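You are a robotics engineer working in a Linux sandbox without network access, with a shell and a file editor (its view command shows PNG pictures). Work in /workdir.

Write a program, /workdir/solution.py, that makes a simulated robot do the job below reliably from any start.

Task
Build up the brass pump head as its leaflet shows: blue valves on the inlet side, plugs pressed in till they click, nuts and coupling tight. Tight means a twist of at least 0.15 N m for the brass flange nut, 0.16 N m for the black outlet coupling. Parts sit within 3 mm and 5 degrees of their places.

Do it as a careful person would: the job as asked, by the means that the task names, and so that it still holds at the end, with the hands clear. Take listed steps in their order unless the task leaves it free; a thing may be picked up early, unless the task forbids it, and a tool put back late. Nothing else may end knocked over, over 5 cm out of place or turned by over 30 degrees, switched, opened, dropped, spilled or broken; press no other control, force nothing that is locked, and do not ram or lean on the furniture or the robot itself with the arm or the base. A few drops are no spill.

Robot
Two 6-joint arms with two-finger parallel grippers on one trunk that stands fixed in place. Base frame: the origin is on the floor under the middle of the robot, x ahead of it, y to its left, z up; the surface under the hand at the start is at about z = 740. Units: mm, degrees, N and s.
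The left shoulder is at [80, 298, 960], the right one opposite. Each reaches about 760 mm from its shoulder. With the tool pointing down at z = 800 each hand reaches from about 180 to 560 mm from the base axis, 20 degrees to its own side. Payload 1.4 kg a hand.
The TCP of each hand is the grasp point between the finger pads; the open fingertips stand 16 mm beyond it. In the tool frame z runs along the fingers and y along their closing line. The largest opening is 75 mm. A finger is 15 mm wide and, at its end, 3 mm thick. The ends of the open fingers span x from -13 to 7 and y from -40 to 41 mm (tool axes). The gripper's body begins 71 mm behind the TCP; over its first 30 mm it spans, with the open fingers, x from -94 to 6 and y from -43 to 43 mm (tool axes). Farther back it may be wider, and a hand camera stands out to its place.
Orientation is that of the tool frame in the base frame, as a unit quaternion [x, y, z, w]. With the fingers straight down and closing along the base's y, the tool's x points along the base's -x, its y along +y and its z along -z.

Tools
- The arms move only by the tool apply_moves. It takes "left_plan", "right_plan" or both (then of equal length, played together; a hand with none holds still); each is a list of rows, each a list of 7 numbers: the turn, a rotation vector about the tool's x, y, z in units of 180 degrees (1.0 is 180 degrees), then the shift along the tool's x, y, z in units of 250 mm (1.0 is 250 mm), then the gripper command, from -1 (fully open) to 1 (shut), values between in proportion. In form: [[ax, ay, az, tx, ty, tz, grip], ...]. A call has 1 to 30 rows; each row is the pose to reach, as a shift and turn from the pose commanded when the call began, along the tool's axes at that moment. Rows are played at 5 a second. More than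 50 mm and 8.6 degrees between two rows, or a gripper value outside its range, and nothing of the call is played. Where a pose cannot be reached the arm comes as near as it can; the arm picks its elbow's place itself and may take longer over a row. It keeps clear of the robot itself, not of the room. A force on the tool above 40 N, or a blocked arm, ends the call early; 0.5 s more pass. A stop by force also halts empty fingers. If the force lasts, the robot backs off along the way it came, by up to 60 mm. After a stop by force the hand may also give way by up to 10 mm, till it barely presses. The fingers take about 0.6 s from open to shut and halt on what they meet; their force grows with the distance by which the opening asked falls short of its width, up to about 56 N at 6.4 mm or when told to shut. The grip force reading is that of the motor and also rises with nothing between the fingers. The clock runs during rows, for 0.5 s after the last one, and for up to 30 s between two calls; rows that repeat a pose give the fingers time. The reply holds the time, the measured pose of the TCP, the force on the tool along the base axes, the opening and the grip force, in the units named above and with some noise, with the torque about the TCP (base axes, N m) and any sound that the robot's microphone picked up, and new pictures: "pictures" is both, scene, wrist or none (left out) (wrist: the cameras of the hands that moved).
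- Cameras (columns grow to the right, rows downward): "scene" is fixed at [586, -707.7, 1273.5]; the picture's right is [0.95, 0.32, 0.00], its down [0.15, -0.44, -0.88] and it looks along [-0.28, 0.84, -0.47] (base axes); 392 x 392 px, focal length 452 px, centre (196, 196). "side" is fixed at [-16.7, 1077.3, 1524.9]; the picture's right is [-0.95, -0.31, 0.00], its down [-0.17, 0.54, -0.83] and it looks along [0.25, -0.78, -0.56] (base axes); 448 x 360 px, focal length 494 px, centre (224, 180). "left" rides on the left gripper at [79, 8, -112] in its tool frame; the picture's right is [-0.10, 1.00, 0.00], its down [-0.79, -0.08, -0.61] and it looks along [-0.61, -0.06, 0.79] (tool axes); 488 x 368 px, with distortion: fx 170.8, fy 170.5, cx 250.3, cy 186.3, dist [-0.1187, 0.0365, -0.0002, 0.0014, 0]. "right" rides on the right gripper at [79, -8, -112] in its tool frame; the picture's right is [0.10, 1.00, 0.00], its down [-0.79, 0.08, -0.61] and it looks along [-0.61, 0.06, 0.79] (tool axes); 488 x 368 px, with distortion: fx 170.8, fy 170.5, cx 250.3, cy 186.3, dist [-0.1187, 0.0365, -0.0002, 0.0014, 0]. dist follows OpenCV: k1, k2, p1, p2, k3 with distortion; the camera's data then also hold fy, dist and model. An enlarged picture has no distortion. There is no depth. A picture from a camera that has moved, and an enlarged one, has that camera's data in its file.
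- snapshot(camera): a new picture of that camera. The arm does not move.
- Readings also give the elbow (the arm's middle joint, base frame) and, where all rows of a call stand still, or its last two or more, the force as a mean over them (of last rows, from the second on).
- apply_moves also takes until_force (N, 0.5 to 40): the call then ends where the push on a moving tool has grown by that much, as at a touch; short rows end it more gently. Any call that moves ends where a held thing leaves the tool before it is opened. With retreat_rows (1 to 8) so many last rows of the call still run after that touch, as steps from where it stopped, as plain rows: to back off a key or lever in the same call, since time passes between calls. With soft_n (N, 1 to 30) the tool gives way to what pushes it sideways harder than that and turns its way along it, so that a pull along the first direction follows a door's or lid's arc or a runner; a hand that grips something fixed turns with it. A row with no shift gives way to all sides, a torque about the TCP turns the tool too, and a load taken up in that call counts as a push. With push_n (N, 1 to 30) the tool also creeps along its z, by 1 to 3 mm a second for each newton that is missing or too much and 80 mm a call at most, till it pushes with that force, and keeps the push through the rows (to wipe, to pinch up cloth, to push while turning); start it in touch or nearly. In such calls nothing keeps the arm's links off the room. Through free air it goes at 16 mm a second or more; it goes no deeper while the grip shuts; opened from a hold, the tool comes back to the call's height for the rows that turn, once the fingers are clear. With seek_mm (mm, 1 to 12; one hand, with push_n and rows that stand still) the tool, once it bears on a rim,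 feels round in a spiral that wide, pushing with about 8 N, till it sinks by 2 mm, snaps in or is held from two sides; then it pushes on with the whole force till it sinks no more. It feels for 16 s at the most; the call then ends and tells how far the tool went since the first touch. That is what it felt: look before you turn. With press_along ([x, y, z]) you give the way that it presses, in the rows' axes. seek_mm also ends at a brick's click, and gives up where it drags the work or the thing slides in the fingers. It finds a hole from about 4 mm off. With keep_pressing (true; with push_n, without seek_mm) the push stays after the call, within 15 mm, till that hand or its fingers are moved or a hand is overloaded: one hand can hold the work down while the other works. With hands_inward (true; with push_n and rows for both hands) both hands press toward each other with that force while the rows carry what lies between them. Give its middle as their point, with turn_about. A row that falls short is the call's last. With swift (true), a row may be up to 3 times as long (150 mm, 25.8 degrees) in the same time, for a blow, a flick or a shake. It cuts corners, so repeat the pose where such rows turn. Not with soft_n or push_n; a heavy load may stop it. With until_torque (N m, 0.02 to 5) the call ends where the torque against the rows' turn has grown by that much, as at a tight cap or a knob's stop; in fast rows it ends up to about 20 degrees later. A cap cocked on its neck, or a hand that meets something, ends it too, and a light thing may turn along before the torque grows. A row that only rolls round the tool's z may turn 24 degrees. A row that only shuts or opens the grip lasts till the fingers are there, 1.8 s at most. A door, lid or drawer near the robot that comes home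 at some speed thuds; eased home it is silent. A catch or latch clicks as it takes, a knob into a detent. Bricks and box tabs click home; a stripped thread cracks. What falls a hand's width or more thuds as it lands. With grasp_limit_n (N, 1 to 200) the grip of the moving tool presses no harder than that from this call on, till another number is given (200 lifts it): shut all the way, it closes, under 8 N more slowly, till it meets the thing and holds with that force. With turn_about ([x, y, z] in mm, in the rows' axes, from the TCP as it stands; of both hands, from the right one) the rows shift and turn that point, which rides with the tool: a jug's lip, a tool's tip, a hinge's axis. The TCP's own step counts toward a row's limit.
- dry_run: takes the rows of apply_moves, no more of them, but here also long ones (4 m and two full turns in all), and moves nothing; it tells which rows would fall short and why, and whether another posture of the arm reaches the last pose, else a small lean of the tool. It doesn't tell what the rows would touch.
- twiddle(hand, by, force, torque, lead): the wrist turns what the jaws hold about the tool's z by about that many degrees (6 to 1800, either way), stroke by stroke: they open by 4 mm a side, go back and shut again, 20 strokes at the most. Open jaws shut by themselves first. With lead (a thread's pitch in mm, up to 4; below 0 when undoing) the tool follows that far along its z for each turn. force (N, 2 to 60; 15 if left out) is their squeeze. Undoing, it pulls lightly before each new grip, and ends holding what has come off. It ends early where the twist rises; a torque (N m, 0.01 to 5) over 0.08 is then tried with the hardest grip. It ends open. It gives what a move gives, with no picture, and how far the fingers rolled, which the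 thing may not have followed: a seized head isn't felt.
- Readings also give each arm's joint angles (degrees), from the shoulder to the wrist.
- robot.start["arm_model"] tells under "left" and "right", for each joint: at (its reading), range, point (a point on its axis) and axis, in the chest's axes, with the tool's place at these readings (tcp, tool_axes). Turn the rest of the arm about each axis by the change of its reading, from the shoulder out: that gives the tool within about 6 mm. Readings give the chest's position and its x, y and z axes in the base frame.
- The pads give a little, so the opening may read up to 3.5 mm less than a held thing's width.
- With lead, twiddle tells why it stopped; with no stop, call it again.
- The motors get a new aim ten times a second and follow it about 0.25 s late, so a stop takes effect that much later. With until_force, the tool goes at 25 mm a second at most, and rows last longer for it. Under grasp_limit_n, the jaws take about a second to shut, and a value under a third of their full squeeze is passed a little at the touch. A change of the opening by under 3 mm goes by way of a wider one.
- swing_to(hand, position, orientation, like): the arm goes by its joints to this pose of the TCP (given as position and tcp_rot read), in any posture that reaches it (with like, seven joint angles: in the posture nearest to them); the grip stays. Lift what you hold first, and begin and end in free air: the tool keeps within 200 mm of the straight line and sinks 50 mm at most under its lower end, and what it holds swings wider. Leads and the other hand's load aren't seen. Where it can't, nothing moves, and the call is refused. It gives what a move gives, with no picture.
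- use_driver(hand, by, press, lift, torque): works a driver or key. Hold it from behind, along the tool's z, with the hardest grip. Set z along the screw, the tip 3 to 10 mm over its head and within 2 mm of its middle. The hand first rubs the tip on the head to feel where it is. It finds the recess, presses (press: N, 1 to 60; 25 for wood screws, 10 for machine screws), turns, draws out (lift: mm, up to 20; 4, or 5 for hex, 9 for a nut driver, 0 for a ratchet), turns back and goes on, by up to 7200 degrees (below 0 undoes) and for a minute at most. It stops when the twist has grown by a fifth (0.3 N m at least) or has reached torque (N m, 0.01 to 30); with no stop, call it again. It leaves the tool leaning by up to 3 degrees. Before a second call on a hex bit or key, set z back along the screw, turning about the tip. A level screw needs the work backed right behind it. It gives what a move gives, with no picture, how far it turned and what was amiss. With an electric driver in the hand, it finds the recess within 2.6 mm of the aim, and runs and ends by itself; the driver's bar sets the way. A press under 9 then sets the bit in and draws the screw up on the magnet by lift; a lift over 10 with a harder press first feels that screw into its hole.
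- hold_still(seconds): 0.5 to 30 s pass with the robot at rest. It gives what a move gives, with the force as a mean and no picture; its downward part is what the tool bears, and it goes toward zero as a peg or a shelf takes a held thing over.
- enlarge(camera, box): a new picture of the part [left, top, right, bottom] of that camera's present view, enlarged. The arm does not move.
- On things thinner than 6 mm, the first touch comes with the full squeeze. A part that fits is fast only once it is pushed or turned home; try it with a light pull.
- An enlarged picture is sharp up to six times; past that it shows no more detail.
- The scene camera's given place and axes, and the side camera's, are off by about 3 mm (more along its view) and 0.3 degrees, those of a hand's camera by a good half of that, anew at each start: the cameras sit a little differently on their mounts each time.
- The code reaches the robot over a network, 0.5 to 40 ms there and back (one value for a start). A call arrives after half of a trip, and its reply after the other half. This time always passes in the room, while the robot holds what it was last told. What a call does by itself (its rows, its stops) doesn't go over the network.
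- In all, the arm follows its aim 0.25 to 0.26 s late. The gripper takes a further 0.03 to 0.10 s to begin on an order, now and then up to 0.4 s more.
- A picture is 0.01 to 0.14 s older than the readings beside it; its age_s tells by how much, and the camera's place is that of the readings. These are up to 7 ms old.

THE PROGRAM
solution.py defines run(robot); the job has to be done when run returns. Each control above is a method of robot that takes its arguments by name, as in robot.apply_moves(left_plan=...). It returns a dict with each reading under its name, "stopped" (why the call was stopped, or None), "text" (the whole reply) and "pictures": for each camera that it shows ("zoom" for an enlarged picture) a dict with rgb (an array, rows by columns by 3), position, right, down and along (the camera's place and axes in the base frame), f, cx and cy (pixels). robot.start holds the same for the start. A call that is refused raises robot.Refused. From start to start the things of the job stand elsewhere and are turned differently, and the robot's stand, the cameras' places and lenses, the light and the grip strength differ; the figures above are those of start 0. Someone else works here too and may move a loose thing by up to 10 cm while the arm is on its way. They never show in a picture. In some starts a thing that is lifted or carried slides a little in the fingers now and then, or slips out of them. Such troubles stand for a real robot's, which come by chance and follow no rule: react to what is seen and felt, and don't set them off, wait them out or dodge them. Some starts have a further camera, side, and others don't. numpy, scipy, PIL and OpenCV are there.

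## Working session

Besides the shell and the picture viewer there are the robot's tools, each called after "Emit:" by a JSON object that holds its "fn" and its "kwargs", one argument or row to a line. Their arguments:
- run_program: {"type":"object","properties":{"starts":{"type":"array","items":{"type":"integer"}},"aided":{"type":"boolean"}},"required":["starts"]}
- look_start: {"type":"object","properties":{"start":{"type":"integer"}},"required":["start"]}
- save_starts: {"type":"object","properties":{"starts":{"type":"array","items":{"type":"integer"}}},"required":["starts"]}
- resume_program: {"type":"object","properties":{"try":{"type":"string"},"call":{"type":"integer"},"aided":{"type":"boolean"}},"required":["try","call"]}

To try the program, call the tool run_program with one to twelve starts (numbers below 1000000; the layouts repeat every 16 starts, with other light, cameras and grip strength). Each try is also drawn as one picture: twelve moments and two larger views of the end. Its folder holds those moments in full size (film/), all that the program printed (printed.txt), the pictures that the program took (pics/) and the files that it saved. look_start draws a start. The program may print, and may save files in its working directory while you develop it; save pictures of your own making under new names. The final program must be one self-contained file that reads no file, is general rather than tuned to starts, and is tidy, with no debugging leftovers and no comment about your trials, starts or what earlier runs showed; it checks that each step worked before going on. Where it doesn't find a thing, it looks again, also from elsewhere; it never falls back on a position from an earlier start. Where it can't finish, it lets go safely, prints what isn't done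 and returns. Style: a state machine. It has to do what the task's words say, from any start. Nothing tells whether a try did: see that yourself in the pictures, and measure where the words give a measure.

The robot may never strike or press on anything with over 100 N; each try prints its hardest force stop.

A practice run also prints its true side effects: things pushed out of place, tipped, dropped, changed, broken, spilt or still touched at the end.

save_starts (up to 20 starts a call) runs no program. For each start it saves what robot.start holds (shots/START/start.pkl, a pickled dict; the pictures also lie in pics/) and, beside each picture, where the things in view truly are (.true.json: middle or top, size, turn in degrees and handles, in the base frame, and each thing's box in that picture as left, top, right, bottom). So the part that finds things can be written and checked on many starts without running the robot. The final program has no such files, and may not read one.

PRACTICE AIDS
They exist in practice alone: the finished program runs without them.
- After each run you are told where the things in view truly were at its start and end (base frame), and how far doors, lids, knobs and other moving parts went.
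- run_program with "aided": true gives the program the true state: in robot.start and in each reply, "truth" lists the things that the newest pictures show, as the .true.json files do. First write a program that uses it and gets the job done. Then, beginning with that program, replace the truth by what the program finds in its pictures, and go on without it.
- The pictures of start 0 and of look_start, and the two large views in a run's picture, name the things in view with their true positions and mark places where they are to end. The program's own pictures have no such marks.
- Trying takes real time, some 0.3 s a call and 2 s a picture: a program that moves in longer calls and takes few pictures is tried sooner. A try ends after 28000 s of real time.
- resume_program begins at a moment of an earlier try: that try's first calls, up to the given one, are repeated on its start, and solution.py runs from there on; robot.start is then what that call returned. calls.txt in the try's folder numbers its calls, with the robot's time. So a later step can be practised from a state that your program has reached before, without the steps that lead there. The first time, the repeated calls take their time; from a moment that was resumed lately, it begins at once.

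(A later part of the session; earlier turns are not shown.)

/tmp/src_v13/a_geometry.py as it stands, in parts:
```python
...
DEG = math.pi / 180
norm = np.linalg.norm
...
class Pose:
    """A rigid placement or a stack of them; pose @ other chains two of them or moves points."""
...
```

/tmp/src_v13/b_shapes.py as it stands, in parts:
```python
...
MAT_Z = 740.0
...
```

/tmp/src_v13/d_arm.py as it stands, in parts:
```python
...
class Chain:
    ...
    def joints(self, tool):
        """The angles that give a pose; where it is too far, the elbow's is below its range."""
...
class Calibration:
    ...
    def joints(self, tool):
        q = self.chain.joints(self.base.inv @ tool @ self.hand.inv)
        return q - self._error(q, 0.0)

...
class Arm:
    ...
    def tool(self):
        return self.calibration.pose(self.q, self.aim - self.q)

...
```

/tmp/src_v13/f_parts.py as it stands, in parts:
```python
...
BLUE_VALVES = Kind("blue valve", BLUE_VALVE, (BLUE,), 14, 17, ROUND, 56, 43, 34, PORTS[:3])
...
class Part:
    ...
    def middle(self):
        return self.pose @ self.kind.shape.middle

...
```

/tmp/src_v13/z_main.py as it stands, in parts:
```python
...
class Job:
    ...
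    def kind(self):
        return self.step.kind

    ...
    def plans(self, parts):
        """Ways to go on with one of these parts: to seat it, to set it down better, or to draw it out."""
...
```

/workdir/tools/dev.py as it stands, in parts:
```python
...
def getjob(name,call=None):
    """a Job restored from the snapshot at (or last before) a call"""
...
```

```bash
cd /workdir; cat src/d_arm.py; cat tools/dev.py tools/hook.py; cat exp/x17.py
```

```text
# ----------------------------------------------------------------------------------------------
# The arms. Their joints are: azimuth, shoulder, elbow, wrist pitch, wrist side and roll.
# ----------------------------------------------------------------------------------------------

AZIMUTH, SHOULDER, ELBOW, PITCH, SIDE, ROLL = range(6)
AXES = (Z, Y, Y, Y, X, Z)
LINKS = np.array([(20, 0, 0), (0, 0, 264), (-60, 0, 245), (0, 0, 74), (0, 0, 0), (44, 0, 166.3)])
LOWEST = np.array([-140, -85, 24, -87, -80, -117]) * DEG
HIGHEST = np.array([140, 115, 172, 87, 80, 117]) * DEG
FASTEST = np.array([9, 4.5, 5.5, 12, 9, 24]) * DEG             # for a row, lest the arm be left swinging
FRICTION = np.array([0.3, 0.27, 0.3, 0.6, 0.7, 0.8]) * DEG     # how far an aim must lead its joint,
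LOAD_FRICTION = np.array([0, 0.27, 0.22, 0.6, 0.4, 0]) * DEG   # and more for each 100 mm of lever
BALANCE = np.array([0, -0.2, -0.1, -0.1, 0, 0]) * DEG          # the lead at which a joint is at ease
STIFFNESS = np.array([80, 80, 80, 10, 10, 10]) * 1000.0        # N mm for each radian of lead
SIDE_READING = np.array([0, 0, 0, 0, 90, 0])                   # what a straight wrist reads
OPEN = 75.0


class Mishap(Exception):
    """A step didn't go as it should."""


class Chain:
    """An arm's nominal kinematics, for one set of joint angles or a stack of them."""

    def __init__(self, foot):
        self.foot = np.asarray(foot, float)

    def frames(self, q):
        """The tool's pose, and each joint's axis with a point on it."""
        frame, axes, points = Pose(self.foot), [], []
        for angle, axis, link in zip(np.moveaxis(q, -1, 0), AXES, LINKS):
            frame = frame @ spin(axis, angle)
            axes.append(frame.R @ axis)
            points.append(frame.p)
            frame = frame @ Pose(link)
        return frame, np.stack(axes, -2), np.stack(points, -2)

    def pose(self, q):
        return self.frames(q)[0]

    def jacobian(self, q, point=(0, 0, 0)):
        """How a point of the tool moves and the tool turns with each joint, in the base's axes."""
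        tool, axes, points = self.frames(q)
        return np.r_[np.cross(axes, tool @ point - points).T, axes.T]

    def levers(self, q, point=(-20, 0, -100)):
        """The lever about each joint of the hand's weight, or one at another point, in units of 100 mm."""
        tool, axes, points = self.frames(q)
        return (np.cross(Z, (tool @ point)[..., None, :] - points) * axes).sum(-1) / 100

    def give(self, q, point, force):
        """How far the joints give under a weight at a point of the tool."""
        return 100 * self.levers(q, point) * force / STIFFNESS

    def friction(self, q):
        return FRICTION + LOAD_FRICTION * abs(self.levers(q))

    def joints(self, tool):
        """The angles that give a pose; where it is too far, the elbow's is below its range."""
        wrist = tool @ -LINKS[ROLL] - self.foot
        azimuth = np.arctan2(wrist[..., 1], wrist[..., 0])
        R = spin(Z, -azimuth).R @ tool.R
        pitch = np.arctan2(R[..., 0, 2], R[..., 2, 2]) % (2 * math.pi)
        out = norm(wrist[..., :2], axis=-1) - LINKS[AZIMUTH, 0] - LINKS[PITCH, 2] * np.sin(pitch)
        up = wrist[..., 2] - LINKS[PITCH, 2] * np.cos(pitch)
        upper, fore = norm(LINKS[SHOULDER]), norm(LINKS[ELBOW])
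        bend = np.arccos(np.clip((out ** 2 + up ** 2 - upper ** 2 - fore ** 2) / (2 * upper * fore), -1, 1))
        shoulder = np.arctan2(out, up) - np.arctan2(fore * np.sin(bend), upper + fore * np.cos(bend))
        elbow = bend - math.atan2(LINKS[ELBOW, 0], LINKS[ELBOW, 2])
        return np.stack([azimuth, shoulder, elbow, pitch - shoulder - elbow,
                         -np.arcsin(np.clip(R[..., 1, 2], -1, 1)), np.arctan2(R[..., 1, 0], R[..., 1, 1])], -1)


def slack(q):
    """How far joint angles are inside their ranges."""
    return np.minimum(q - LOWEST, HIGHEST - q).min(-1)


class Calibration:
    """What lies between an arm's readings and its hand's true pose, learned by a Kalman filter.

    The state's rows are the joints' offsets, play and sag, a twist of the arm's foot, one of the
    hand, and a remainder that holds only near the posture in which it was seen.
    """

    def __init__(self, chain):
        self.chain, self.seen_at = chain, np.zeros(6)
        self.state = np.zeros((6, 6))
        self.state[1] = np.array([-0.19, -0.11, -0.03, -0.09, -0.15, -0.15]) * DEG
        self.state[2] = np.array([0, 0.07, 0, 0.7, 0.4, 0.35]) * DEG
        self.remainder = spread(0.7, 0.2)
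        self.covariance = np.diag(np.r_[
            (np.array([0.7, 0.7, 0.7, 2, 2, 3] + [0.03] * 6 + [0.01, 0.1, 0.1, 0.2, 0.2, 0.5]) * DEG) ** 2,
            np.diag(spread([7, 7, 3], 0.5)), np.diag(spread(2, 0.4)), np.diag(self.remainder)])

    def _causes(self, q, lead):
        return np.array([np.ones_like(q), np.clip(lead / self.chain.friction(q), -1, 1), self.chain.levers(q)])

    def _error(self, q, lead):
        return np.einsum("c...j,cj->...j", self._causes(q, lead), self.state[:3])

    @property
    def base(self):
        return Pose(self.chain.foot).twisted(self.state[3]) @ Pose(-self.chain.foot)

    @property
    def hand(self):
        return Pose().twisted(self.state[4] + self.state[5])

    def pose(self, q, lead=0.0):
        return self.base @ self.chain.pose(q + self._error(q, lead)) @ self.hand

    def joints(self, tool):
        q = self.chain.joints(self.base.inv @ tool @ self.hand.inv)
        return q - self._error(q, 0.0)

    def _jacobian(self, q, lead):
        tool = self.chain.pose(q)
        by_joint = np.kron(np.eye(2), tool.R.T) @ self.chain.jacobian(q)
        return np.hstack([by_joint * cause for cause in self._causes(q, lead)]
                         + [(tool.inv @ Pose(self.chain.foot)).adjoint, np.eye(6), np.eye(6)])

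    def doubt(self, q, lead):
        """Moves the filter on to this posture and gives the covariance of the hand's twist."""
        keep = math.exp(-norm(q - self.seen_at) / (25 * DEG) - 0.03)
        self.seen_at = q
        self.state[5] *= keep
        self.covariance[30:] *= keep
        self.covariance[:, 30:] *= keep
        self.covariance[30:, 30:] += (1 - keep ** 2) * self.remainder
        jacobian = self._jacobian(q, lead)
        return jacobian @ self.covariance @ jacobian.T

    def learn(self, q, lead, tool, information, pull):
        """Takes in a sighting of the hand at the pose tool."""
        jacobian = self._jacobian(q, lead)
        self.covariance = np.linalg.inv(np.linalg.inv(self.covariance) + jacobian.T @ information @ jacobian)
        change = self.covariance @ jacobian.T @ (information @ self.pose(q, lead).twist_to(tool) + pull)
        self.state += change.reshape(6, 6)


def row_counts(poses):
    """How many rows each step along a stack of poses takes at full speed."""
    steps = poses[:-1].twist_to(poses[1:])
    return np.maximum(norm(steps[:, :3], axis=1) / 48, norm(steps[:, 3:], axis=1) / (8.3 * DEG))


class Arm:
    """One arm with its gripper and camera. q holds its read joint angles, aim the commanded ones."""

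    def __init__(self, robot, side):
        self.robot, self.side = robot, side
        model = robot.start["arm_model"][side]
        mirror = model["axis"][0][2]
        self.signs = np.array([mirror, 1, 1, 1, mirror, mirror])
        self.chain = Chain(np.r_[model["point"][0][:2], 0] + np.round(robot.start["chest position"]))
        self.calibration = Calibration(self.chain)
        self.lens = robot.start["pictures"][side]
        self.tint = mat_hue(hues(self.lens["rgb"]))
        self.aim = self._angles(model["at"])
        self.mount = self.chain.pose(self.aim).inv @ camera_pose(self.lens)
        self.opening, self.weight, self.heard = OPEN, 0.0, ""
        self.rest = np.array([math.copysign(50, self.chain.foot[1]), 0, 100, 75, 0, 0]) * DEG
        self._take(robot.start)

    def _angles(self, reading):
        return (np.delete(reading, 2) - SIDE_READING) * self.signs * DEG

    def _take(self, reply):
        q = self._angles(reply[self.side + "_joint angles"])
        jacobian = self.chain.jacobian(q)[:3]
        miss = reply[self.side + "_position"] - self.chain.pose(q).p
        self.q = q + jacobian.T @ np.linalg.solve(jacobian @ jacobian.T + 200 ** 2 * np.eye(3), miss)
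        self.width, self.squeeze = reply[self.side + "_width"], reply[self.side + "_finger_force"]
        self.force = np.array(reply[self.side + "_wrist_force"])
        self.torque = np.array(reply[self.side + "_ft_torque"])
        self.heard += str(reply.get("heard", ""))

    @property
    def tool(self):
        return self.calibration.pose(self.q, self.aim - self.q)

    @property
    def resting(self):
        return abs(self.q - self.rest).max() < 5 * DEG

    @property
    def clicked(self):
        return "snap" in self.heard or "click" in self.heard

    @property
    def friction(self):
        return self.chain.friction(self.q)

    def balanced(self, q):
        """The aims that keep the joints at ease at these angles, with what the hand carries."""
        return q + BALANCE - self.chain.give(q, (0, 0, TIP - 10), self.weight)

    @property
    def lead(self):
        return self.aim - self.balanced(self.q)

    def play(self, aims, opening=None, **options):
        """Sends the joints' aims as rows; tells whether a stop on torque ended them."""
        self.opening = self.opening if opening is None else opening
        aims = np.r_[[self.aim], aims]
        counts = np.ceil(1.02 * row_counts(self.chain.pose(aims)) + 1e-6).astype(int)
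        aims = np.concatenate([np.linspace(a, b, n + 1)[1:] for a, b, n in zip(aims, aims[1:], counts)])
        for part in np.array_split(aims, math.ceil(len(aims) / 30)):
            steps = self.chain.pose(self.aim).twist_to(self.chain.pose(part))
            rows = np.c_[steps[:, 3:] / math.pi, steps[:, :3] / 250, np.full(len(part), 1 - 2 * self.opening / OPEN)]
            reply = self.robot.apply_moves(**{self.side + "_plan": rows.tolist()}, **options)
            self._take(reply)
            self.aim = part[-1]
            if reply["stopped"] or "short by" in reply["text"]:
                self.aim = self.balanced(self.q)
                self.anchor()
            if not reply["stopped"] and abs(self.aim - part[-1]).max() > 5 * DEG:
                raise Mishap(f"the {self.side} arm didn't get there")
            if reply["stopped"] and "torque" not in reply["stopped"]:
                raise Mishap(f"the {self.side} arm was stopped: {reply['stopped']}")
            if reply["stopped"]:
                return True
        return False

    def anchor(self):
        """Sets the aim outright, for rows count from it and a stop leaves it unknown."""
        tool = self.chain.pose(self.aim)
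        reading = np.insert(self.aim * self.signs / DEG + SIDE_READING, 2, 0)
        try:
            self._take(self.robot.swing_to(hand=self.side, position=tool.p.tolist(), like=reading.tolist(),
                                           orientation=Rotation.from_matrix(tool.R).as_quat().tolist()))
        except self.robot.Refused:
            self.aim = self.q

    @property
    def eased(self):
        """An aim close to the present one at which no joint is about to slip."""
        return self.balanced(self.q) + np.clip(self.lead, -0.4 * self.friction, 0.4 * self.friction)

    def bearing_down(self, q, point, force):
        """The aim at which a point of the tool presses down with a force."""
        return q + BALANCE + self.chain.give(q, point, force) + self.chain.friction(q) * (np.arange(6) == SHOULDER)

    def follow(self, path, speed=0.9, rest=0):
        """Moves along joint angles, with each aim leading its joint by as much as friction needs."""
        path = np.r_[[self.q], path]
        rows = np.maximum(row_counts(self.chain.pose(path)), (abs(np.diff(path, axis=0)) / FASTEST).max(1))
        along = np.r_[0, np.cumsum(rows + 1e-9)]
        count = math.ceil(along[-1] / speed) + 2
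        pace = np.minimum(np.minimum(np.arange(count, 0, -1), np.arange(count) + 1), 3)
        stops = np.cumsum(pace) / pace.sum() * along[-1]
        at, way, aims = self.q, np.zeros(6), []
        for q in np.transpose([np.interp(stops, along, angles) for angles in path.T]):
            moves = ((q - at) * way > 0) | (abs(q - at) > 0.1 * DEG)
            at, way = np.where(moves, q, at), np.where(moves, np.sign(q - at), way)
            aims.append(self.balanced(at) + self.chain.friction(at) * way)
        self.play(aims + aims[-1:] * rest)

    def glide(self, tool, speed=0.3, rest=0):
        """Moves the tool straight to a pose, or as far towards it as the joints allow."""
        path = self.calibration.joints(self.tool.twisted(np.outer(np.linspace(0, 1, 9)[1:], self.tool.twist_to(tool))))
        path = path[np.minimum.accumulate(slack(path)) > min(1 * DEG, slack(self.q) - 0.5 * DEG)]
        if len(path):
            self.follow(path, speed, rest)

    def settle(self):
        """Waits till an outstretched arm has stopped swinging."""
        self._take(self.robot.hold_still(seconds=2))

    def grip(self, opening, limit=200):
        """Moves the fingers, and waits till they are there or squeeze something."""
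        self.weight = 0.0
        if abs(self.lead).max() > 2 * DEG:
            self.play([self.eased])
        for _ in range(3):
            self.play([self.eased], opening, grasp_limit_n=limit)
            if abs(self.width - opening) < 3 or (not opening and self.squeeze > 18):
                return
        if opening > self.width:    # fingers that can't open mustn't wedge themselves in
            self.opening = max(self.width - 0.5, 1)

    def look(self, points, least=0.0):
        """An enlarged picture round these points, without the gripper; None if they are out of view."""
        box = picture_box(self.lens, (self.tool @ self.mount).inv @ points, least)
        if box is None:
            return None
        picture = self.robot.enlarge(camera=self.side, box=box)["pictures"]["zoom"]
        self.q = self.chain.joints(camera_pose(picture) @ self.mount.inv)
        to_camera = self.mount.inv.adjoint
        doubt = to_camera @ self.calibration.doubt(self.q, self.aim - self.q) @ to_camera.T
        view = View(picture, self.tint, self.tool @ self.mount, doubt)
        for piece in gripper_pieces(self.width + (7 if self.opening < self.width - 3 else 0)):
            view.hide(self.mount.inv @ piece, 2.0)
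        return view

    def learn(self, view, fit, place, doubt=spread(0, 0)):
        """Refines the calibration by the fit of a thing whose place is known, but for this covariance."""
        to_thing = (self.mount @ fit.pose).inv.adjoint
        to_hand = to_thing.T @ np.linalg.inv(np.eye(6) + fit.information @ doubt)
        self.calibration.learn(self.q, self.aim - self.q, place @ (self.mount @ fit.pose).inv,
                               to_hand @ fit.information @ to_thing, -to_hand @ fit.pull)
        view.pose = self.tool @ self.mount
import sys,glob,os,time
sys.path.insert(0,'/workdir/tools')
from io_ import *
for _f in sorted(glob.glob('/workdir/src/[a-y]_*.py')): exec(compile(open(_f).read(),_f,'exec'))
def draw(view,items,im=None,scale=1):
    im=view.rgb.astype(np.uint8).copy() if im is None else im
    if scale!=1: im=cv2.resize(im,None,fx=scale,fy=scale,interpolation=cv2.INTER_CUBIC)
    for shape,pose,col in items:
        pts,pix,n,s=visible_edges(view,shape,pose)
        for p,nn in zip(pix,n):
            t=np.array([nn[1],-nn[0]])*.7
            a=((p-t+.5)*scale-.5)*16;b=((p+t+.5)*scale-.5)*16
            cv2.line(im,(int(a[0]),int(a[1])),(int(b[0]),int(b[1])),col,1,cv2.LINE_AA,4)
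    return im
def label(im,t,y=12):
    cv2.putText(im,t,(2,y),0,.42,(0,0,0),3);cv2.putText(im,t,(2,y),0,.42,(255,255,0),1); return im
PAL=np.array([[0,110,0],[70,110,160],[220,170,0],[255,0,0],[0,0,255],[0,0,0],[200,200,200],[150,70,30],[0,0,0]],np.float32)
def stuffim(view):
    s=view.stuff.copy(); s[...,STEEL]-=s[...,BLACK]*.7
    im=np.clip(s@PAL,0,255); im[view.hidden>0]=im[view.hidden>0]*.5+[60,0,60]; return im.astype(np.uint8)
def twdeg(t): return np.r_[t[:3],np.degrees(t[3:])]
def oldrun(d):
    """pictures of exp runs matched with their log entries"""
    st,LOG=pickle.load(open(d+'/log.pkl','rb')); fs=sorted(glob.glob(d+'/pics/*zoom.png')); out=[]; last=st; hist=[]
    for l in LOG:
        if 'left_position' in l['rep']: last=l['rep']; hist.append(l)
        if l['name']=='enlarge': out.append(dict(file=fs[len(out)],cam=l['kw']['camera'],rep=last,move=hist[-1] if hist else None))
    return st,out
def getrun(name):
    """log of a run, and a dict: call number -> picture file"""
    d=glob.glob('/workdir/runs/'+name+'*')[0] if not os.path.isdir('/workdir/runs/'+name) else '/workdir/runs/'+name
    st,LOG,FITS=pickle.load(open(d+'/log.pkl','rb')); fs=sorted(glob.glob(d+'/pics/*zoom.png'),key=lambda f:int(os.path.basename(f).split('_')[0]))
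    Zs=[l['n'] for l in LOG if l['name']=='enlarge']
    return st,LOG,FITS,dict(zip(Zs,fs[len(fs)-len(Zs):]))
def truth(s):
    T=json.load(open(glob.glob(f'/workdir/shots/{s%16}/pics/*scene.true.json')[0])); return T if isinstance(T,list) else T['things']
def note(*a): pass

class Fake:
    class Refused(Exception): pass
    def __init__(s,st): s.start=dict(st,pictures={c:dict(p,rgb=np.zeros(p['rgb'],np.uint8)) for c,p in st['pictures'].items()})
def getjob(name,call=None):
    """a Job restored from the snapshot at (or last before) a call"""
    if 'Job' not in globals(): exec(compile(open('/workdir/src/z_main.py').read(),'/workdir/src/z_main.py','exec'),globals())
    st,SN=pickle.load(open('/workdir/runs/'+name+'/snaps.pkl','rb')); S=SN[min(SN) if call is None else max(k for k in SN if k<=call)]
    j=Job(Fake(st)); b=j.bench=Bench(Pose(*S['head'])); b.parts=[Part(KINDS[k],Pose(p,R),s) for k,p,R,s in S['parts']]
    b.clear=np.unpackbits(S['clear']).reshape(b.clear.shape)>0; b._chart(); left=[(KINDS[k],p) for k,p in S['steps']]
    if len(left)>10 or call:
        j.done=[Step(s.kind,s.place,Pose()) for s in j.steps[:[(s.kind,s.place) for s in j.steps].index(left[0])]]; b.build_up((s.kind,s.place) for s in j.done)
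    b.bare=np.unpackbits(S.get('bare',S['clear'])).reshape(b.clear.shape)>0
    j.steps=[Step(*s) for s in left]; j.arm=j.arms[S['arm']]
    for a,d in zip(j.arms,S['arms']):
        a.q,a.aim,a.opening,a.width=d['q'],d['aim'],d['opening'],d['width']; c=a.calibration; c.state,c.covariance,c.seen_at=d['state'],d['cov'],d['seen']
    return j
exec(compile(open('/workdir/src/z_main.py').read(),'/workdir/src/z_main.py','exec'))
np.set_printoptions(precision=2,suppress=True,linewidth=200)
def getview(r,n,w=75):
    st,LOG,FITS,F=getrun(r); l=LOG[n-1]; v=View(dict(l['rep']['pictures']['zoom'],rgb=np.array(Image.open(F[n]).convert('RGB'))),gettint(r,l['kw']['camera']),Pose(*l['cam'][:2]),l['cam'][2])
    m=Pose((79,8 if l['kw']['camera']=='left' else -8,-112),turn(rotvec(np.array([[-.1,1,0],[-.79,-.08,-.61],[-.61,-.06,.79]] if l['kw']['camera']=='left' else [[.1,1,0],[-.79,.08,-.61],[-.61,.06,.79]]).T)))
    for g in gripper_pieces(w): v.hide(m.inv@g,2.)
    v.mount=m
    return v
def mapim(j):
    b=j.bench; im=np.zeros(b.clear.shape+(3,),np.uint8); im[b.clear]=(0,110,0); im[b.to_low<0]=(150,150,150); im[b.to_tall<0]=(200,60,60)
    for sh,p in b.things()[1:]:
        for s in sh.solids: cv2.polylines(im,[cv2.convexHull(np.rint((b.head.inv@p@s.corners-GRID[0,0])[:,:2]/CELL).astype(np.int32))],True,(255,255,0))
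    return np.ascontiguousarray(im[::-1])

_T={}
def gettint(r,cam):
    if (r,cam) not in _T:
        f=glob.glob(f'/workdir/runs/{r}*/pics/000_{cam}.png'); _T[r,cam]=mat_hue(hues(np.array(Image.open(f[0]).convert('RGB')))) if f else MAT_HUE
    return _T[r,cam]
import functools
getrun=functools.lru_cache(4)(getrun)
# ---- development hook (not in the final program)
import pickle, time, traceback, base64, zlib
np.set_printoptions(precision=2, suppress=True, linewidth=200)
LOG=[]; FITS=[]; NOTES=[]; SNAPS={}; STATE=dict(t=0)
def note(*a):
    NOTES.append(f"[{len(LOG)} {STATE['t']:.0f}s] "+' '.join(f'{x:.2f}' if isinstance(x,(float,np.floating)) else ' '.join(str(x).split()).replace('[ ','[').replace(' ]',']') if isinstance(x,np.ndarray) else str(x) for x in a))
def twdeg(t): return np.r_[t[:3],np.degrees(t[3:])]
def peek(robot,c,r=45,cam='scene'):
    lens=robot.start['pictures'].get(cam); b=lens and picture_box(lens,camera_pose(lens).inv@ball(c,r))
    return b and robot.enlarge(camera=cam,box=b)['pictures']['zoom']
class Rec:
    def __init__(s, robot):
        s.r=robot; s.start=robot.start; s.Refused=robot.Refused
        if RESUME:
            pics={c:dict(p,rgb=np.zeros(p['rgb'],np.uint8)) for c,p in RESUME['start']['pictures'].items()}
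            s.start={**RESUME['start'],**{k:v for k,v in robot.start.items() if k!='arm_model'},'pictures':pics}
    def __getattr__(s, name):
        def f(**kw):
            t0=time.time()
            try: rep=getattr(s.r,name)(**kw)
            except s.Refused as e: note('   >> refused',name,e); raise
            d={k:v for k,v in rep.items() if k!='pictures'}; STATE['t']=rep.get('t',STATE['t'])
            d['pictures']={c:{a:b for a,b in p.items() if a!='rgb'} for c,p in rep.get('pictures',{}).items()}
            LOG.append(dict(n=len(LOG)+1,name=name,kw=kw,rep=d,dt=time.time()-t0))
            extra=[l for l in rep['text'].split('\n') if not l.startswith(('t:','left_','right_','chest','left joints allow','right joints allow'))]
            if extra and name not in('enlarge','snapshot','dry_run'): note('   >>',name,' | '.join(extra))
            return rep
        return f
_View_init=View.__init__
def _vi(s,*a,**k): _View_init(s,*a,**k); s.n=len(LOG); LOG[-1]['cam']=(s.pose.p,s.pose.R,s.doubt)
View.__init__=_vi
_fit_edges=fit_edges
def fit_edges(view,shape,start,prior,covariance,*a,**k):
    f=_fit_edges(view,shape,start,prior,covariance,*a,**k)
    name=next((n for n,v in globals().items() if v is shape),'HEAD')
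    old=[i for i in range(max(0,len(FITS)-8),len(FITS)) if FITS[i]['n']==view.n and FITS[i]['name']==name]
    if old and FITS[old[0]]['support']>=f.support: return f
    if old: FITS.pop(old[0])
    FITS.append(dict(n=view.n,name=name,pix=visible_edges(view,shape,f.pose)[1].astype(np.float32),support=f.support,count=f.count,pose=(f.pose.p,f.pose.R),prior=(prior.p,prior.R),cov=covariance,cam=(view.pose.p,view.pose.R),hidden=cv2.imencode('.png',view.hidden)[1]))
    return f
def _wrap(owner,name,after):
    old=getattr(owner,name) if owner else globals()[name]
    def new(*a,**k): r=old(*a,**k); after(r,*a); return r
    setattr(owner,name,new) if owner else globals().__setitem__(name,new)
_wrap(None,'identify',lambda p,*a:note('  identify',p.kind.name,p.score,p.middle.round(1),'tilt',round(p.pose.tilt/DEG),'heading',round(p.heading/DEG)) if p.score>.45 and (STATE.get('state')!='survey' or p.score<.66 and p.score>.5 or p.pose.tilt>.03 and p.score>.5) else 0)
_wrap(None,'plan_pick',lambda p,*a:note('  plan',*((p.arm.side,p.cost,np.degrees(p.arm.calibration.joints(p.tool)).round(),'lean',round(180-p.tool.tilt/DEG)) if p else (None,))))
_wrap(None,'plan_drag',lambda p,*a:note('  dragplan',*((p.arm.side,p.cost,np.degrees(p.arm.calibration.joints(p.tool)).round(),p.tool@HEEL,p.track[-1]) if p else (None,))))
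_learn=Arm.learn
def _l(s,v,f,*pl):
    t=s.tool; _learn(s,v,f,*pl)
    if norm(s.tool.p-t.p)>1.2 and STATE.get('state')!='survey' or f.support<.6: note('  sight',f.support,f.count,s.tool.p-t.p)
Arm.learn=_l
def _snap(j):
    b=j.bench
    SNAPS[len(LOG)]=dict(head=(b.head.p,b.head.R),parts=[(KINDS.index(p.kind),p.pose.p,p.pose.R,p.score) for p in b.parts],clear=np.packbits(b.clear),steps=[(KINDS.index(s.kind),s.place) for s in j.steps],poses=[s.pose and (s.pose.p,s.pose.R) for s in j.steps],bare=np.packbits(b.bare),tints=[a.tint for a in j.arms],arm=j.arms.index(j.arm),
        arms=[dict(q=a.q,aim=a.aim,opening=a.opening,width=a.width,state=a.calibration.state.copy(),cov=a.calibration.covariance.copy(),seen=a.calibration.seen_at) for a in j.arms],state=STATE['state'])
def _restore(j):
    S=RESUME; b=j.bench=Bench(Pose(*S['head'])); b.parts=[Part(KINDS[k],Pose(p,R),s) for k,p,R,s in S['parts']]
    b.clear=np.unpackbits(S['clear']).reshape(b.clear.shape)>0; b._chart(); left=[(KINDS[k],p) for k,p in S['steps']]
    j.done=[Step(s.kind,s.place,Pose()) for s in j.steps if (s.kind,s.place) not in left]; b.build_up((s.kind,s.place) for s in j.done)
    b.bare=np.unpackbits(S.get('bare',S['clear'])).reshape(b.clear.shape)>0
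    for a,t in zip(j.arms,S.get('tints',())): a.tint=t
    j.steps=[Step(*s,p and Pose(*p)) for s,p in zip(left,S.get('poses',[None]*30))]; j.arm=j.arms[S['arm']]
    for a,d in zip(j.arms,S['arms']):
        a.q,a.aim,a.opening,a.width=d['q'],d['aim'],d['opening'],d['width']; c=a.calibration; c.state,c.covariance,c.seen_at=d['state'],d['cov'],d['seen']
    return State[S['state'].upper()]
def _state(name):
    old=getattr(Job,name)
    def new(j):
        if name=='find_head' and RESUME: return _restore(j)
        STATE['state']=name; STATE['job']=j
        if name in('choose','grasp','hook','rake','recover','engage') and j.bench: _snap(j)
        if STATE['t']>globals().get("CAP",2900) and name!='finish': note('TIME CAP'); return State.FINISH
        if name not in('screw','regrip','align','insert','release','check'): note(name.upper(),*((j.kind.name,j.step.place) if name=='choose' and j.steps else ()))
        try: r=old(j)
        except (Mishap,j.robot.Refused) as e: note('MISHAP',e); raise
        if name=='survey': note('  parts',[sum(p.kind is k for p in j.bench.parts) for k in KINDS],j.bench.head.p)
        return r
    setattr(Job,name,new)
for _s in State: _state(_s.name.lower())
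_run=run
def run(robot):
    robot=Rec(robot); t0=time.time(); c0=time.process_time()
    try: _run(robot)
    except BaseException: print(traceback.format_exc()[-1200:]); note(traceback.format_exc())
    finally:
        st={k:v for k,v in robot.start.items() if k!='pictures'}; st['pictures']={c:dict(p,rgb=np.shape(p['rgb'])) for c,p in robot.start['pictures'].items()}
        pickle.dump((st,LOG,FITS),open('log.pkl','wb')); pickle.dump((st,SNAPS),open('snaps.pkl','wb')); open('notes.txt','w').write('\n'.join(NOTES)+'\n')
        print(f"calls {len(LOG)} sim {STATE['t']:.0f} real {time.time()-t0:.0f} cpu {time.process_time()-c0:.0f}")
CAP=700
_choose=Job.choose
def _ch(j):
    j.done=[]; return _choose(j)
Job.choose=_ch
_search=Job.search
def _se(j):
    j.bench.built=HEAD
    if not hasattr(j,'others'): j.others=[p.middle for p in j.bench.parts if p.kind is j.kind]
    return _search(j)
Job.search=_se
_recover=Job.recover
def _re(j):
    if j.last_seen is None: j.last_seen=j.arm.tool.p
    return _recover(j)
Job.recover=_re
_plans=Job.plans
def _p(j,parts):
    parts=[p for p in j.bench.parts if p.kind is j.kind]
    yield from _plans(j,sorted([p for p in parts if min([norm(p.middle-o) for o in j.others]+[99])>14],key=lambda p:-p.score)[:1])
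Job.plans=_p
def _c(j): print('got it'); return None
Job.carry=_c
```

```bash
cd /workdir; cat runs/046_start210/printed.txt; cat tools/raw.py; ./py tools/raw.py 046_start195 360 440 r1 5 300
```

```text
APPROACH: the blue valve doesn't lie as it did
No loose blue valve was seen.
No loose blue valve was seen.
No loose blue valve was seen.
No loose blue valve was seen.
Not done: 1 x blue valve
Not done: 3 x red valve
Not done: 6 x plug
Not done: 2 x cover
Not done: 4 x nut
Not done: 1 x jetter
Not done: 1 x coupling
"""./py tools/raw.py RUN a b [OUT cols size]: list (and tile) the raw pictures of calls a..b"""
from dev import *
d='runs/'+sys.argv[1]; calls=[l.split() for l in open(d+'/calls.txt') if l[0].isdigit()]
E=[c for c in calls if c[3]=='enlarge']; fs=sorted(glob.glob(d+'/pics/*zoom.png'),key=lambda f:int(os.path.basename(f).split('_')[0]))
print(len(E),len(fs)); ims=[]
want=lambda n: n in map(int,sys.argv[2].split(',')) if ',' in sys.argv[2] else int(sys.argv[2])<=n<=int(sys.argv[3])
for c,f in zip(E[::-1],fs[::-1]):
    if not want(int(c[0])): continue
    J=json.load(open(f[:-3]+'json')); J=J.get('camera',J) if isinstance(J.get('camera'),dict) else J; im=np.array(Image.open(f).convert('RGB'))
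    P=camera_pose(J); r=P.R@unit(np.array([(im.shape[1]/2-J['cx'])/J['f'],(im.shape[0]/2-J['cy'])/J['f'],1])); t=(745-P.p[2])/r[2]
    s=f"{c[0]} {c[1]}s at {(P.p+t*r)[:2].round()} w {im.shape[1]/J['f']*t:.0f}"
    if len(sys.argv)>4:
        k=int(sys.argv[6])/max(im.shape[:2]); ims.append(label(cv2.resize(((im/255.)**.75*255).astype(np.uint8),None,fx=k,fy=k,interpolation=cv2.INTER_AREA),s))
    else: ims.append(s+' '+os.path.basename(f)+' cam '+str(P.p.round()))
tile(ims[::-1],f'view/{sys.argv[4]}.png',int(sys.argv[5])) if len(sys.argv)>4 else print('\n'.join(ims[::-1]))
345 345
```

```bash
cd /workdir; diff -rq src /tmp/src_v13; cmp solution.py /tmp/final_v13.py && echo same; ls -la view/r1.png
```

```text
same
-rw-r--r-- 1 agent agent 1801259 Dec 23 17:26 view/r1.png
```

View /workdir/view/r1.png

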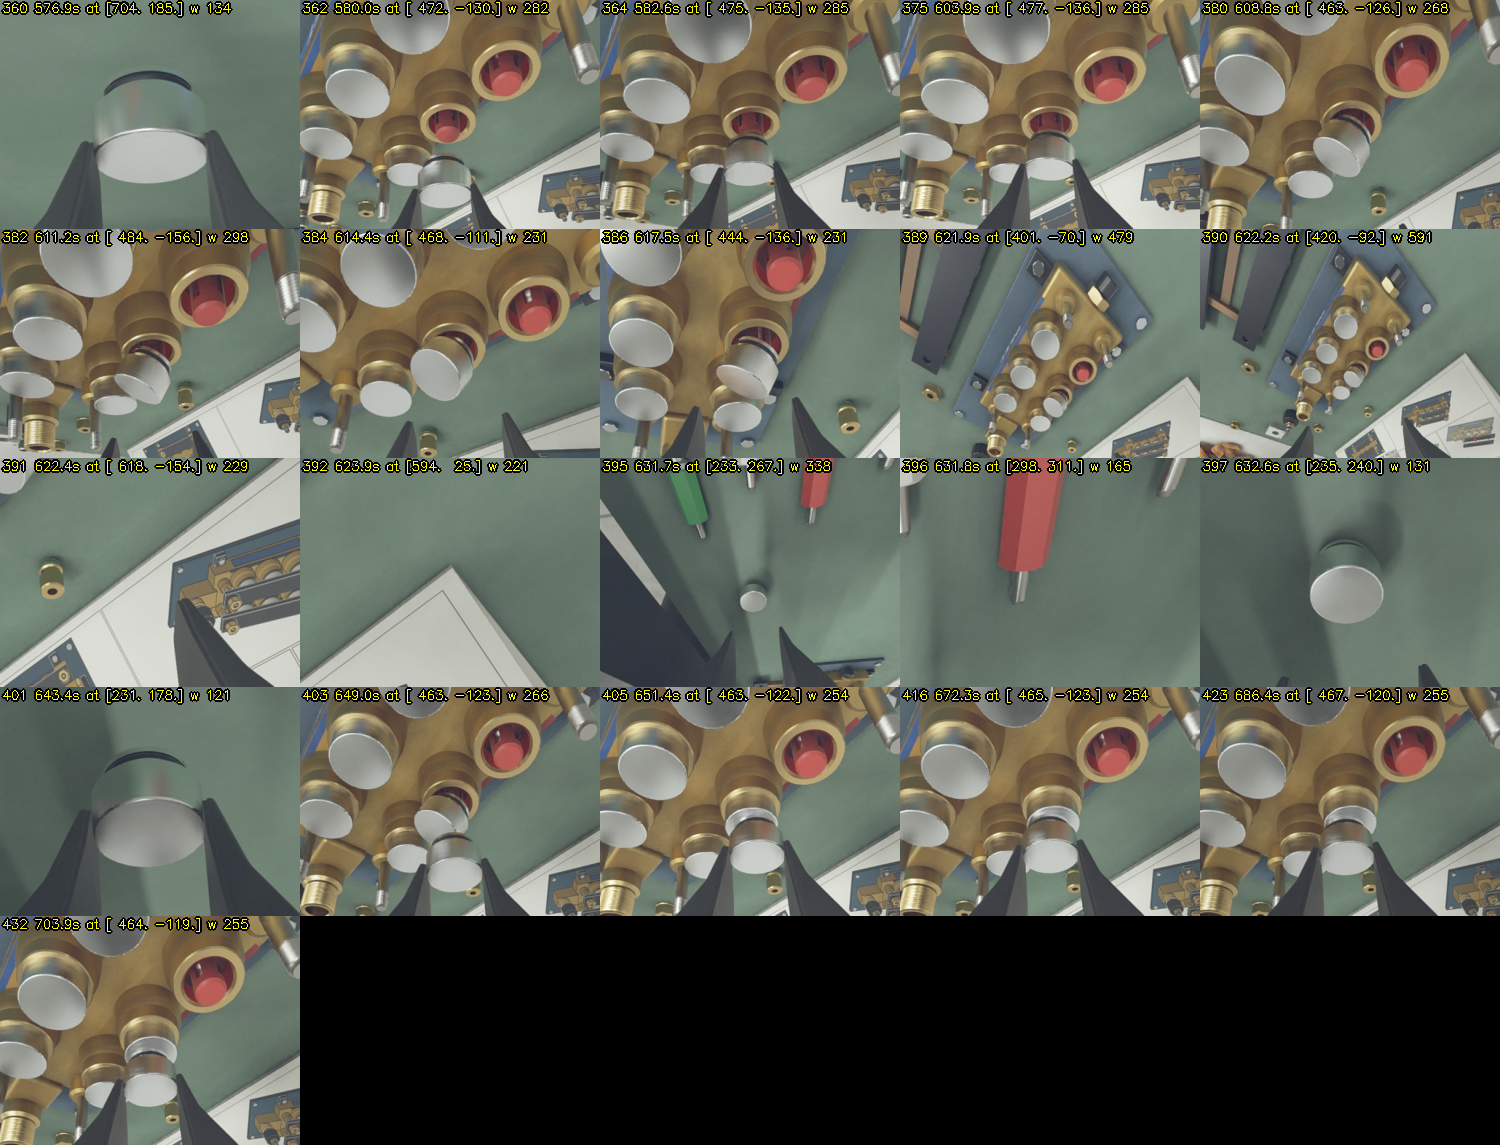

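```bash
cd /workdir; cat src/c_vision.py | sed -n 1,245p | grep -n "^def \|^class \|    def " ; sed -n '/^class View/,/def pixels/p' src/c_vision.py; sed -n '/^def fit_shape/,$p' src/c_vision.py; grep -n "PLUG\b\|PLUG =\|VALVE =\|def valve\|def plug\|PORTS =" -A2 src/b_shapes.py | head -50; cat tools/io_.py | head -40; sed -n '/^def spread/,/^def ball/p' src/a_geometry.py
```

```text
8:def above(value, limit, softness):
12:def hues(rgb):
18:def mat_hue(hue, guess=MAT_HUE, reaches=((0.07, 0.2), (0.04, 0.1), (0.03, 0.05))):
26:def camera_pose(picture):
30:def picture_box(lens, points, least=0.0):
44:class View:
47:    def __init__(self, picture, tint, pose=None, doubt=spread(3, 0.3)):
56:    def _sort_colours(self, tint):
71:    def expect(self, place, covariance):
76:    def pixels(self, points):
80:    def rays(self, pixels):
84:    def on_level(self, pixels, z):
89:    def hide(self, corners, margin=3.0):
96:    def unscreened(self, points):
104:    def index(self, pixels, border=0):
113:class Fit:
122:def probes(shape, pose, count=700, rim=6.0):
139:def colour_scores(view, pose, twists, points, stuff):
151:def fit_colours(view, shape, pose, covariance, rounds=7, samples=160):
168:def visible_edges(view, shape, pose):
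185:def edge_candidates(view, pixels, normals, sides, reach, most=4):
206:def fit_edges(view, shape, start, prior, covariance, widths=((5, 3, 2, 1.5), (1.5, 1, 1))):
236:def surprise(prior, covariance, pose):
242:def fit_shape(view, shape, prior, covariance):
class View:
    """An undistorted picture; pose is where its camera is believed to be, doubt the covariance."""

    def __init__(self, picture, tint, pose=None, doubt=spread(3, 0.3)):
        self.pose, self.doubt = camera_pose(picture) if pose is None else pose, doubt
        self.f, self.centre = picture["f"], np.array([picture["cx"], picture["cy"]]) - 0.5
        self.rgb = np.asarray(picture["rgb"], np.float32)
        self.size = np.array(self.rgb.shape[1::-1])
        self.tone = np.log(cv2.GaussianBlur(self.rgb, (0, 0), 0.7) + 60)
        self.hidden, self.screens = np.zeros(self.rgb.shape[:2], np.uint8), []
        self.stuff = self._sort_colours(tint)

    def _sort_colours(self, tint):
        """How well each pixel suits each stuff; tint is the hue that the mat has in this camera."""
        hue = hues(self.rgb)
        green, warm, light = np.moveaxis(hue - mat_hue(hue, tint, [(0.03, 0.05)]) + MAT_HUE * X, 2, 0)
        greenish = above(green, 0.07, 0.02)
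        cool, hot = above(-warm, 0.085, 0.03), above(warm, 0.11, 0.04)
        blue, red = above(-warm, 0.25, 0.05), above(-green, 0.14, 0.05) * hot
        yellow = above(green, 0.1 * warm, 0.03)
        paint = above(green, 0.65 * warm, 0.03) * above(warm, 0.35, 0.05) * above(light, 0.1, 0.1)
        plate, grey = cool * (1 - blue) * above(green, -0.025, 0.02), (1 - greenish) * (1 - hot)
        dark = np.maximum(grey * (1 - plate) * above(-light, -0.6, 0.15), (1 - hot) * above(-light, 0.7, 0.12))
        return np.dstack([greenish * (1 - cool) * (1 - hot), plate, hot * yellow * (1 - paint), red, blue,
                          dark * (1 - blue), grey * above(warm, -0.12, 0.03), hot * (1 - yellow) * (1 - red),
                          np.zeros_like(light)]).astype(np.float32)

    def expect(self, place, covariance):
        """Where a thing should be in the camera's frame, with the camera's doubt added to its own."""
        pose = self.pose.inv @ place
        return pose, covariance + pose.inv.adjoint @ self.doubt @ pose.inv.adjoint.T

    def pixels(self, points):
def fit_shape(view, shape, prior, covariance):
    """Fits edges both from the prior and from where the colours suit, and gives the better fit."""
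    starts = (prior, fit_colours(view, shape, prior, covariance)[0])
    return max((fit_edges(view, shape, start, prior, covariance) for start in starts), key=lambda fit: fit.support)
144:PORTS = [(x, y) for x in (-ROW_X, ROW_X) for y in (-PORT_Y, 0.0, PORT_Y)]
145-STUDS = [(x, y) for x in (-ROW_X, ROW_X) for y in (-STUD_Y, STUD_Y)]
146-OUTLET = (0.0, -128.0)
--
164:def valve_shape(colour):
165-    return Shape([Round(ANY, 0, 2.6, 11, lines=""), Round(BLACK, 2.6, 4.9, 11, lines="tb"),
166-                  Round(ANY, 4.9, 6.2, 11, lines=""), Round(colour, 6.2, 10, 11),
--
170:BLUE_VALVE, RED_VALVE = valve_shape(BLUE), valve_shape(RED)
171-# A polished plug looks like steel only where it faces up; elsewhere it mirrors the mat.
172-SEAL = Round(BLACK, 2.4, 4.7, 11, lines="tb")
173:PLUG = Shape([Round(ANY, 0, 2.4, 11, lines="b"), SEAL, Round(ANY, 4.7, 8, 11, lines=""),
174-              Round(ANY, 8, 19, 14, lines="bs"), Round(STEEL, 19, 19.6, 14, lines="t")])
175:LYING_PLUG = Shape([Round(ANY, 0.4, 2.4, 10.3, 11, lines="b"), SEAL, Round(ANY, 4.7, 7.2, 11, lines=""),
176-                    Round(ANY, 7.2, 7.6, 14, lines=""), Round(STEEL, 7.6, 19.4, 14, lines="s"),
177-                    Round(ANY, 19.4, 19.8, 14, lines="t")])
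178:UPTURNED_PLUG = Shape([Round(STEEL, 0, 0.3, 10.5, lines="b", holes=[(0, 0, 7.7)]), Round(ANY, 0.3, 2.4, 11, lines=""),
179-                       SEAL, Round(ANY, 4.7, 7.2, 11, lines=""), Round(STEEL, 7.2, 7.6, 14, lines="b"),
180-                       Round(ANY, 7.6, 19.6, 14, lines="s")])
import json, numpy as np, cv2, pickle
from PIL import Image
np.set_printoptions(precision=2, suppress=True, linewidth=170)
def load(path):
    path=path.replace('.png','').replace('.json','')
    d=json.load(open(path+'.json'))
    d={k:(np.array(v,float) if isinstance(v,list) else v) for k,v in d.items()}
    d['rgb']=np.array(Image.open(path+'.png').convert('RGB'))
    return d
def ray(p,uv):
    d=p['along']+p['right']*(uv[0]-p['cx'])/p['f']+p['down']*(uv[1]-p['cy'])/p['f']
    return d/np.linalg.norm(d)
def tri(obs):
    A=np.zeros((3,3));b=np.zeros(3)
    for p,uv in obs:
        d=ray(p,uv);M=np.eye(3)-np.outer(d,d);A+=M;b+=M@p['position']
    return np.linalg.solve(A,b)
def onz(p,uv,z):
    d=ray(p,uv); return p['position']+d*(z-p['position'][2])/d[2]
def tile(ims,out,cols=3,scale=1.0):
    ims=[cv2.resize(i,None,fx=scale,fy=scale,interpolation=cv2.INTER_AREA if scale<1 else cv2.INTER_CUBIC) if scale!=1 else i for i in ims]
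    ims=[np.dstack([i]*3) if i.ndim==2 else i for i in ims]
    h=max(i.shape[0] for i in ims);w=max(i.shape[1] for i in ims);rows=(len(ims)+cols-1)//cols
    M=np.zeros((h*rows,w*min(cols,len(ims)),3),np.uint8)
    for k,i in enumerate(ims): M[k//cols*h:k//cols*h+i.shape[0],k%cols*w:k%cols*w+i.shape[1]]=i
    Image.fromarray(M).save(out)
def plot(series,title='',size=(380,300),lim=None,line=False):
    im=np.full((size[1],size[0],3),255,np.uint8); A=np.vstack([np.array(s).reshape(-1,2) for s in series])
    lo,hi=(A.min(0),A.max(0)) if lim is None else map(np.array,lim); sp=(hi-lo)*1.1+1e-9; lo=lo-sp*.045
    f=lambda p:(int((p[0]-lo[0])/sp[0]*size[0]),int(size[1]-(p[1]-lo[1])/sp[1]*size[1]))
    for ax in(0,1):
        st=10**np.floor(np.log10(sp[ax]/3)); st*=5 if sp[ax]/st>20 else 2 if sp[ax]/st>10 else 1
        for t in np.arange(np.ceil(lo[ax]/st)*st,lo[ax]+sp[ax],st):
            c=(120,)*3 if abs(t)<1e-9 else (225,)*3
            if ax==0: x=f([t,0])[0]; cv2.line(im,(x,0),(x,size[1]),c); cv2.putText(im,'%g'%round(t,4),(x,size[1]-3),0,.33,(0,0,0))
            else: y=f([0,t])[1]; cv2.line(im,(0,y),(size[0],y),c); cv2.putText(im,'%g'%round(t,4),(1,y),0,.33,(0,0,0))
    for s,c in zip(series,[(220,0,0),(0,0,220),(0,150,0),(200,120,0),(150,0,150),(0,150,150),(0,0,0)]*5):
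        s=np.array(s).reshape(-1,2)
        for p in s: cv2.circle(im,f(p),2,c,-1)
        if line:
def spread(shift, angle):
    """Covariance of a twist from its deviations in mm and degrees (one number or three each)."""
    return np.diag(np.r_[np.ones(3) * shift, np.ones(3) * angle * DEG] ** 2)


class Pose:
    """A rigid placement or a stack of them; pose @ other chains two of them or moves points."""

    def __init__(self, p=(0, 0, 0), R=np.eye(3)):
        self.p, self.R = np.asarray(p, float), np.asarray(R, float)
        if self.p.shape[:-1] != self.R.shape[:-2]:
            self.p, self.R = self.p + 0 * self.R[..., 0], self.R + 0 * self.p[..., None]

    def __matmul__(self, other):
        if isinstance(other, Pose):
            return Pose((self.R @ other.p[..., None])[..., 0] + self.p, self.R @ other.R)
        points = np.asarray(other)
        return points @ self.R.swapaxes(-1, -2) + (self.p if points.ndim == 1 else self.p[..., None, :])

    def __getitem__(self, k):
        return Pose(self.p[k], self.R[k])

    @property
    def inv(self):
        return Pose(-(self.p[..., None, :] @ self.R)[..., 0, :], self.R.swapaxes(-1, -2))

    @property
    def up(self):
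        return self.R[..., 2]

    @property
    def tilt(self):
        return np.arccos(np.clip(self.R[..., 2, 2], -1, 1))

    @property
    def yaw(self):
        return np.arctan2(self.R[..., 1, 0] - self.R[..., 0, 1], self.R[..., 0, 0] + self.R[..., 1, 1])

    @property
    def adjoint(self):
        """Turns a twist in this pose's own axes into one in the outer axes."""
        return np.block([[self.R, skew(self.p) @ self.R], [np.zeros((3, 3)), self.R]])

    def shifted(self, shift):
        return Pose(self.p + shift, self.R)

    def twisted(self, twist):
        return self @ Pose(twist[..., :3], turn(twist[..., 3:]))

    def twist_to(self, other):
        step = self.inv @ other
        return np.concatenate([step.p, rotvec(step.R)], -1)


def spin(axis, angle):
    """The turn about an axis by an angle, or a stack of turns for several angles."""
    return Pose(R=turn(np.multiply.outer(angle, axis)))


def ball(centre, radius):
def spread_about(pose, pivot, shift, angle):
    """Covariance of a pose's twist, from deviations given in the frame pivot."""
    adjoint = (pose.inv @ pivot).adjoint
    return adjoint @ spread(shift, angle) @ adjoint.T


def combinations(*choices):
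    """For each list of choices, a column of the table that combines them in every way."""
    return [column.ravel() for column in np.meshgrid(*choices, indexing="ij")]
```

```bash
cd /workdir; cat > /tmp/t1.py <<'E'
from dev import *
j=getjob('041_start162'); b=j.bench
print(b.head.p,[ (p.kind.name,p.middle.round()) for p in b.parts if p.kind is BLUE_VALVES])
v=min((p for p in b.parts if p.kind is BLUE_VALVES),key=lambda p:norm(p.middle[:2]-[235,285]))
for y in (352,250,150,0):
  for x in (200,185,175,162,150,135):
    v.pose=Pose([x,y,MAT_Z]); t=time.time()
    out=[]
    for k,p in enumerate(j.plans([v])):
        if p: out=[k,p.arm.side,round(p.cost,1),round(180-p.tool.tilt/DEG),np.degrees(p.arm.calibration.joints(p.tool)).round()]; break
    print(x,y,out,round(time.time()-t,1))
E
./py /tmp/t1.py
```

```text
[403.28 -15.32 740.  ] [('blue valve', array([464., 221., 755.])), ('blue valve', array([376., 238., 755.])), ('blue valve', array([233., 287., 755.]))]
200 352 [0, 'left', np.float64(6.6), 12, array([ -3.,  12., 151.,  25.,  -9.,  43.])] 0.1
185 352 [0, 'left', np.float64(6.7), 24, array([ 26.,  28., 135.,  40.,   1.,  -3.])] 0.1
175 352 [0, 'left', np.float64(6.7), 24, array([ 20.,  27., 137.,  39.,  -2.,   5.])] 0.1
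162 352 [0, 'left', np.float64(6.9), 24, array([ 13.,  25., 142.,  37.,  -6.,  13.])] 0.1
150 352 [] 3.9
135 352 [] 3.4
200 250 [0, 'left', np.float64(6.5), 12, array([ -4.,  15., 147.,  27.,   6., -32.])] 0.1
185 250 [0, 'left', np.float64(6.6), 12, array([ -4.,  12., 151.,  26.,   6., -32.])] 0.1
175 250 [0, 'left', np.float64(6.7), 24, array([ -6.,  25., 141.,  36.,   8., -19.])] 0.1
162 250 [0, 'left', np.float64(7.0), 24, array([-14.,  25., 141.,  37.,   6., -12.])] 0.1
150 250 [] 4.0
135 250 [] 4.2
200 150 [0, 'left', np.float64(7.2), 12, array([-25.,  11., 153.,  17.,  12., -84.])] 0.1
185 150 [0, 'right', np.float64(6.6), 12, array([ 64.,  52.,  80.,  46., -13.,  96.])] 0.2
175 150 [0, 'right', np.float64(6.5), 24, array([ 61.,  53.,  83.,  42., -25.,  93.])] 0.1
162 150 [0, 'right', np.float64(9.6), 36, array([ 60.,  67.,  63.,  60., -36.,  73.])] 0.1
150 150 [] 3.5
135 150 [] 3.3
200 0 [2, 'right', np.float64(52.5), 72, array([ 37.,  42., 151., -68., -59.,  20.])] 3.9
185 0 [0, 'right', np.float64(5.7), 0, array([ 60.,  32., 115.,  33.,  -1.,  62.])] 0.2
175 0 [0, 'right', np.float64(5.7), 12, array([ 57.,  37., 109.,  40., -11.,  58.])] 0.2
162 0 [0, 'right', np.float64(6.4), 24, array([ 54.,  44., 103.,  47., -20.,  54.])] 0.1
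150 0 [] 3.2
135 0 [] 3.0
```

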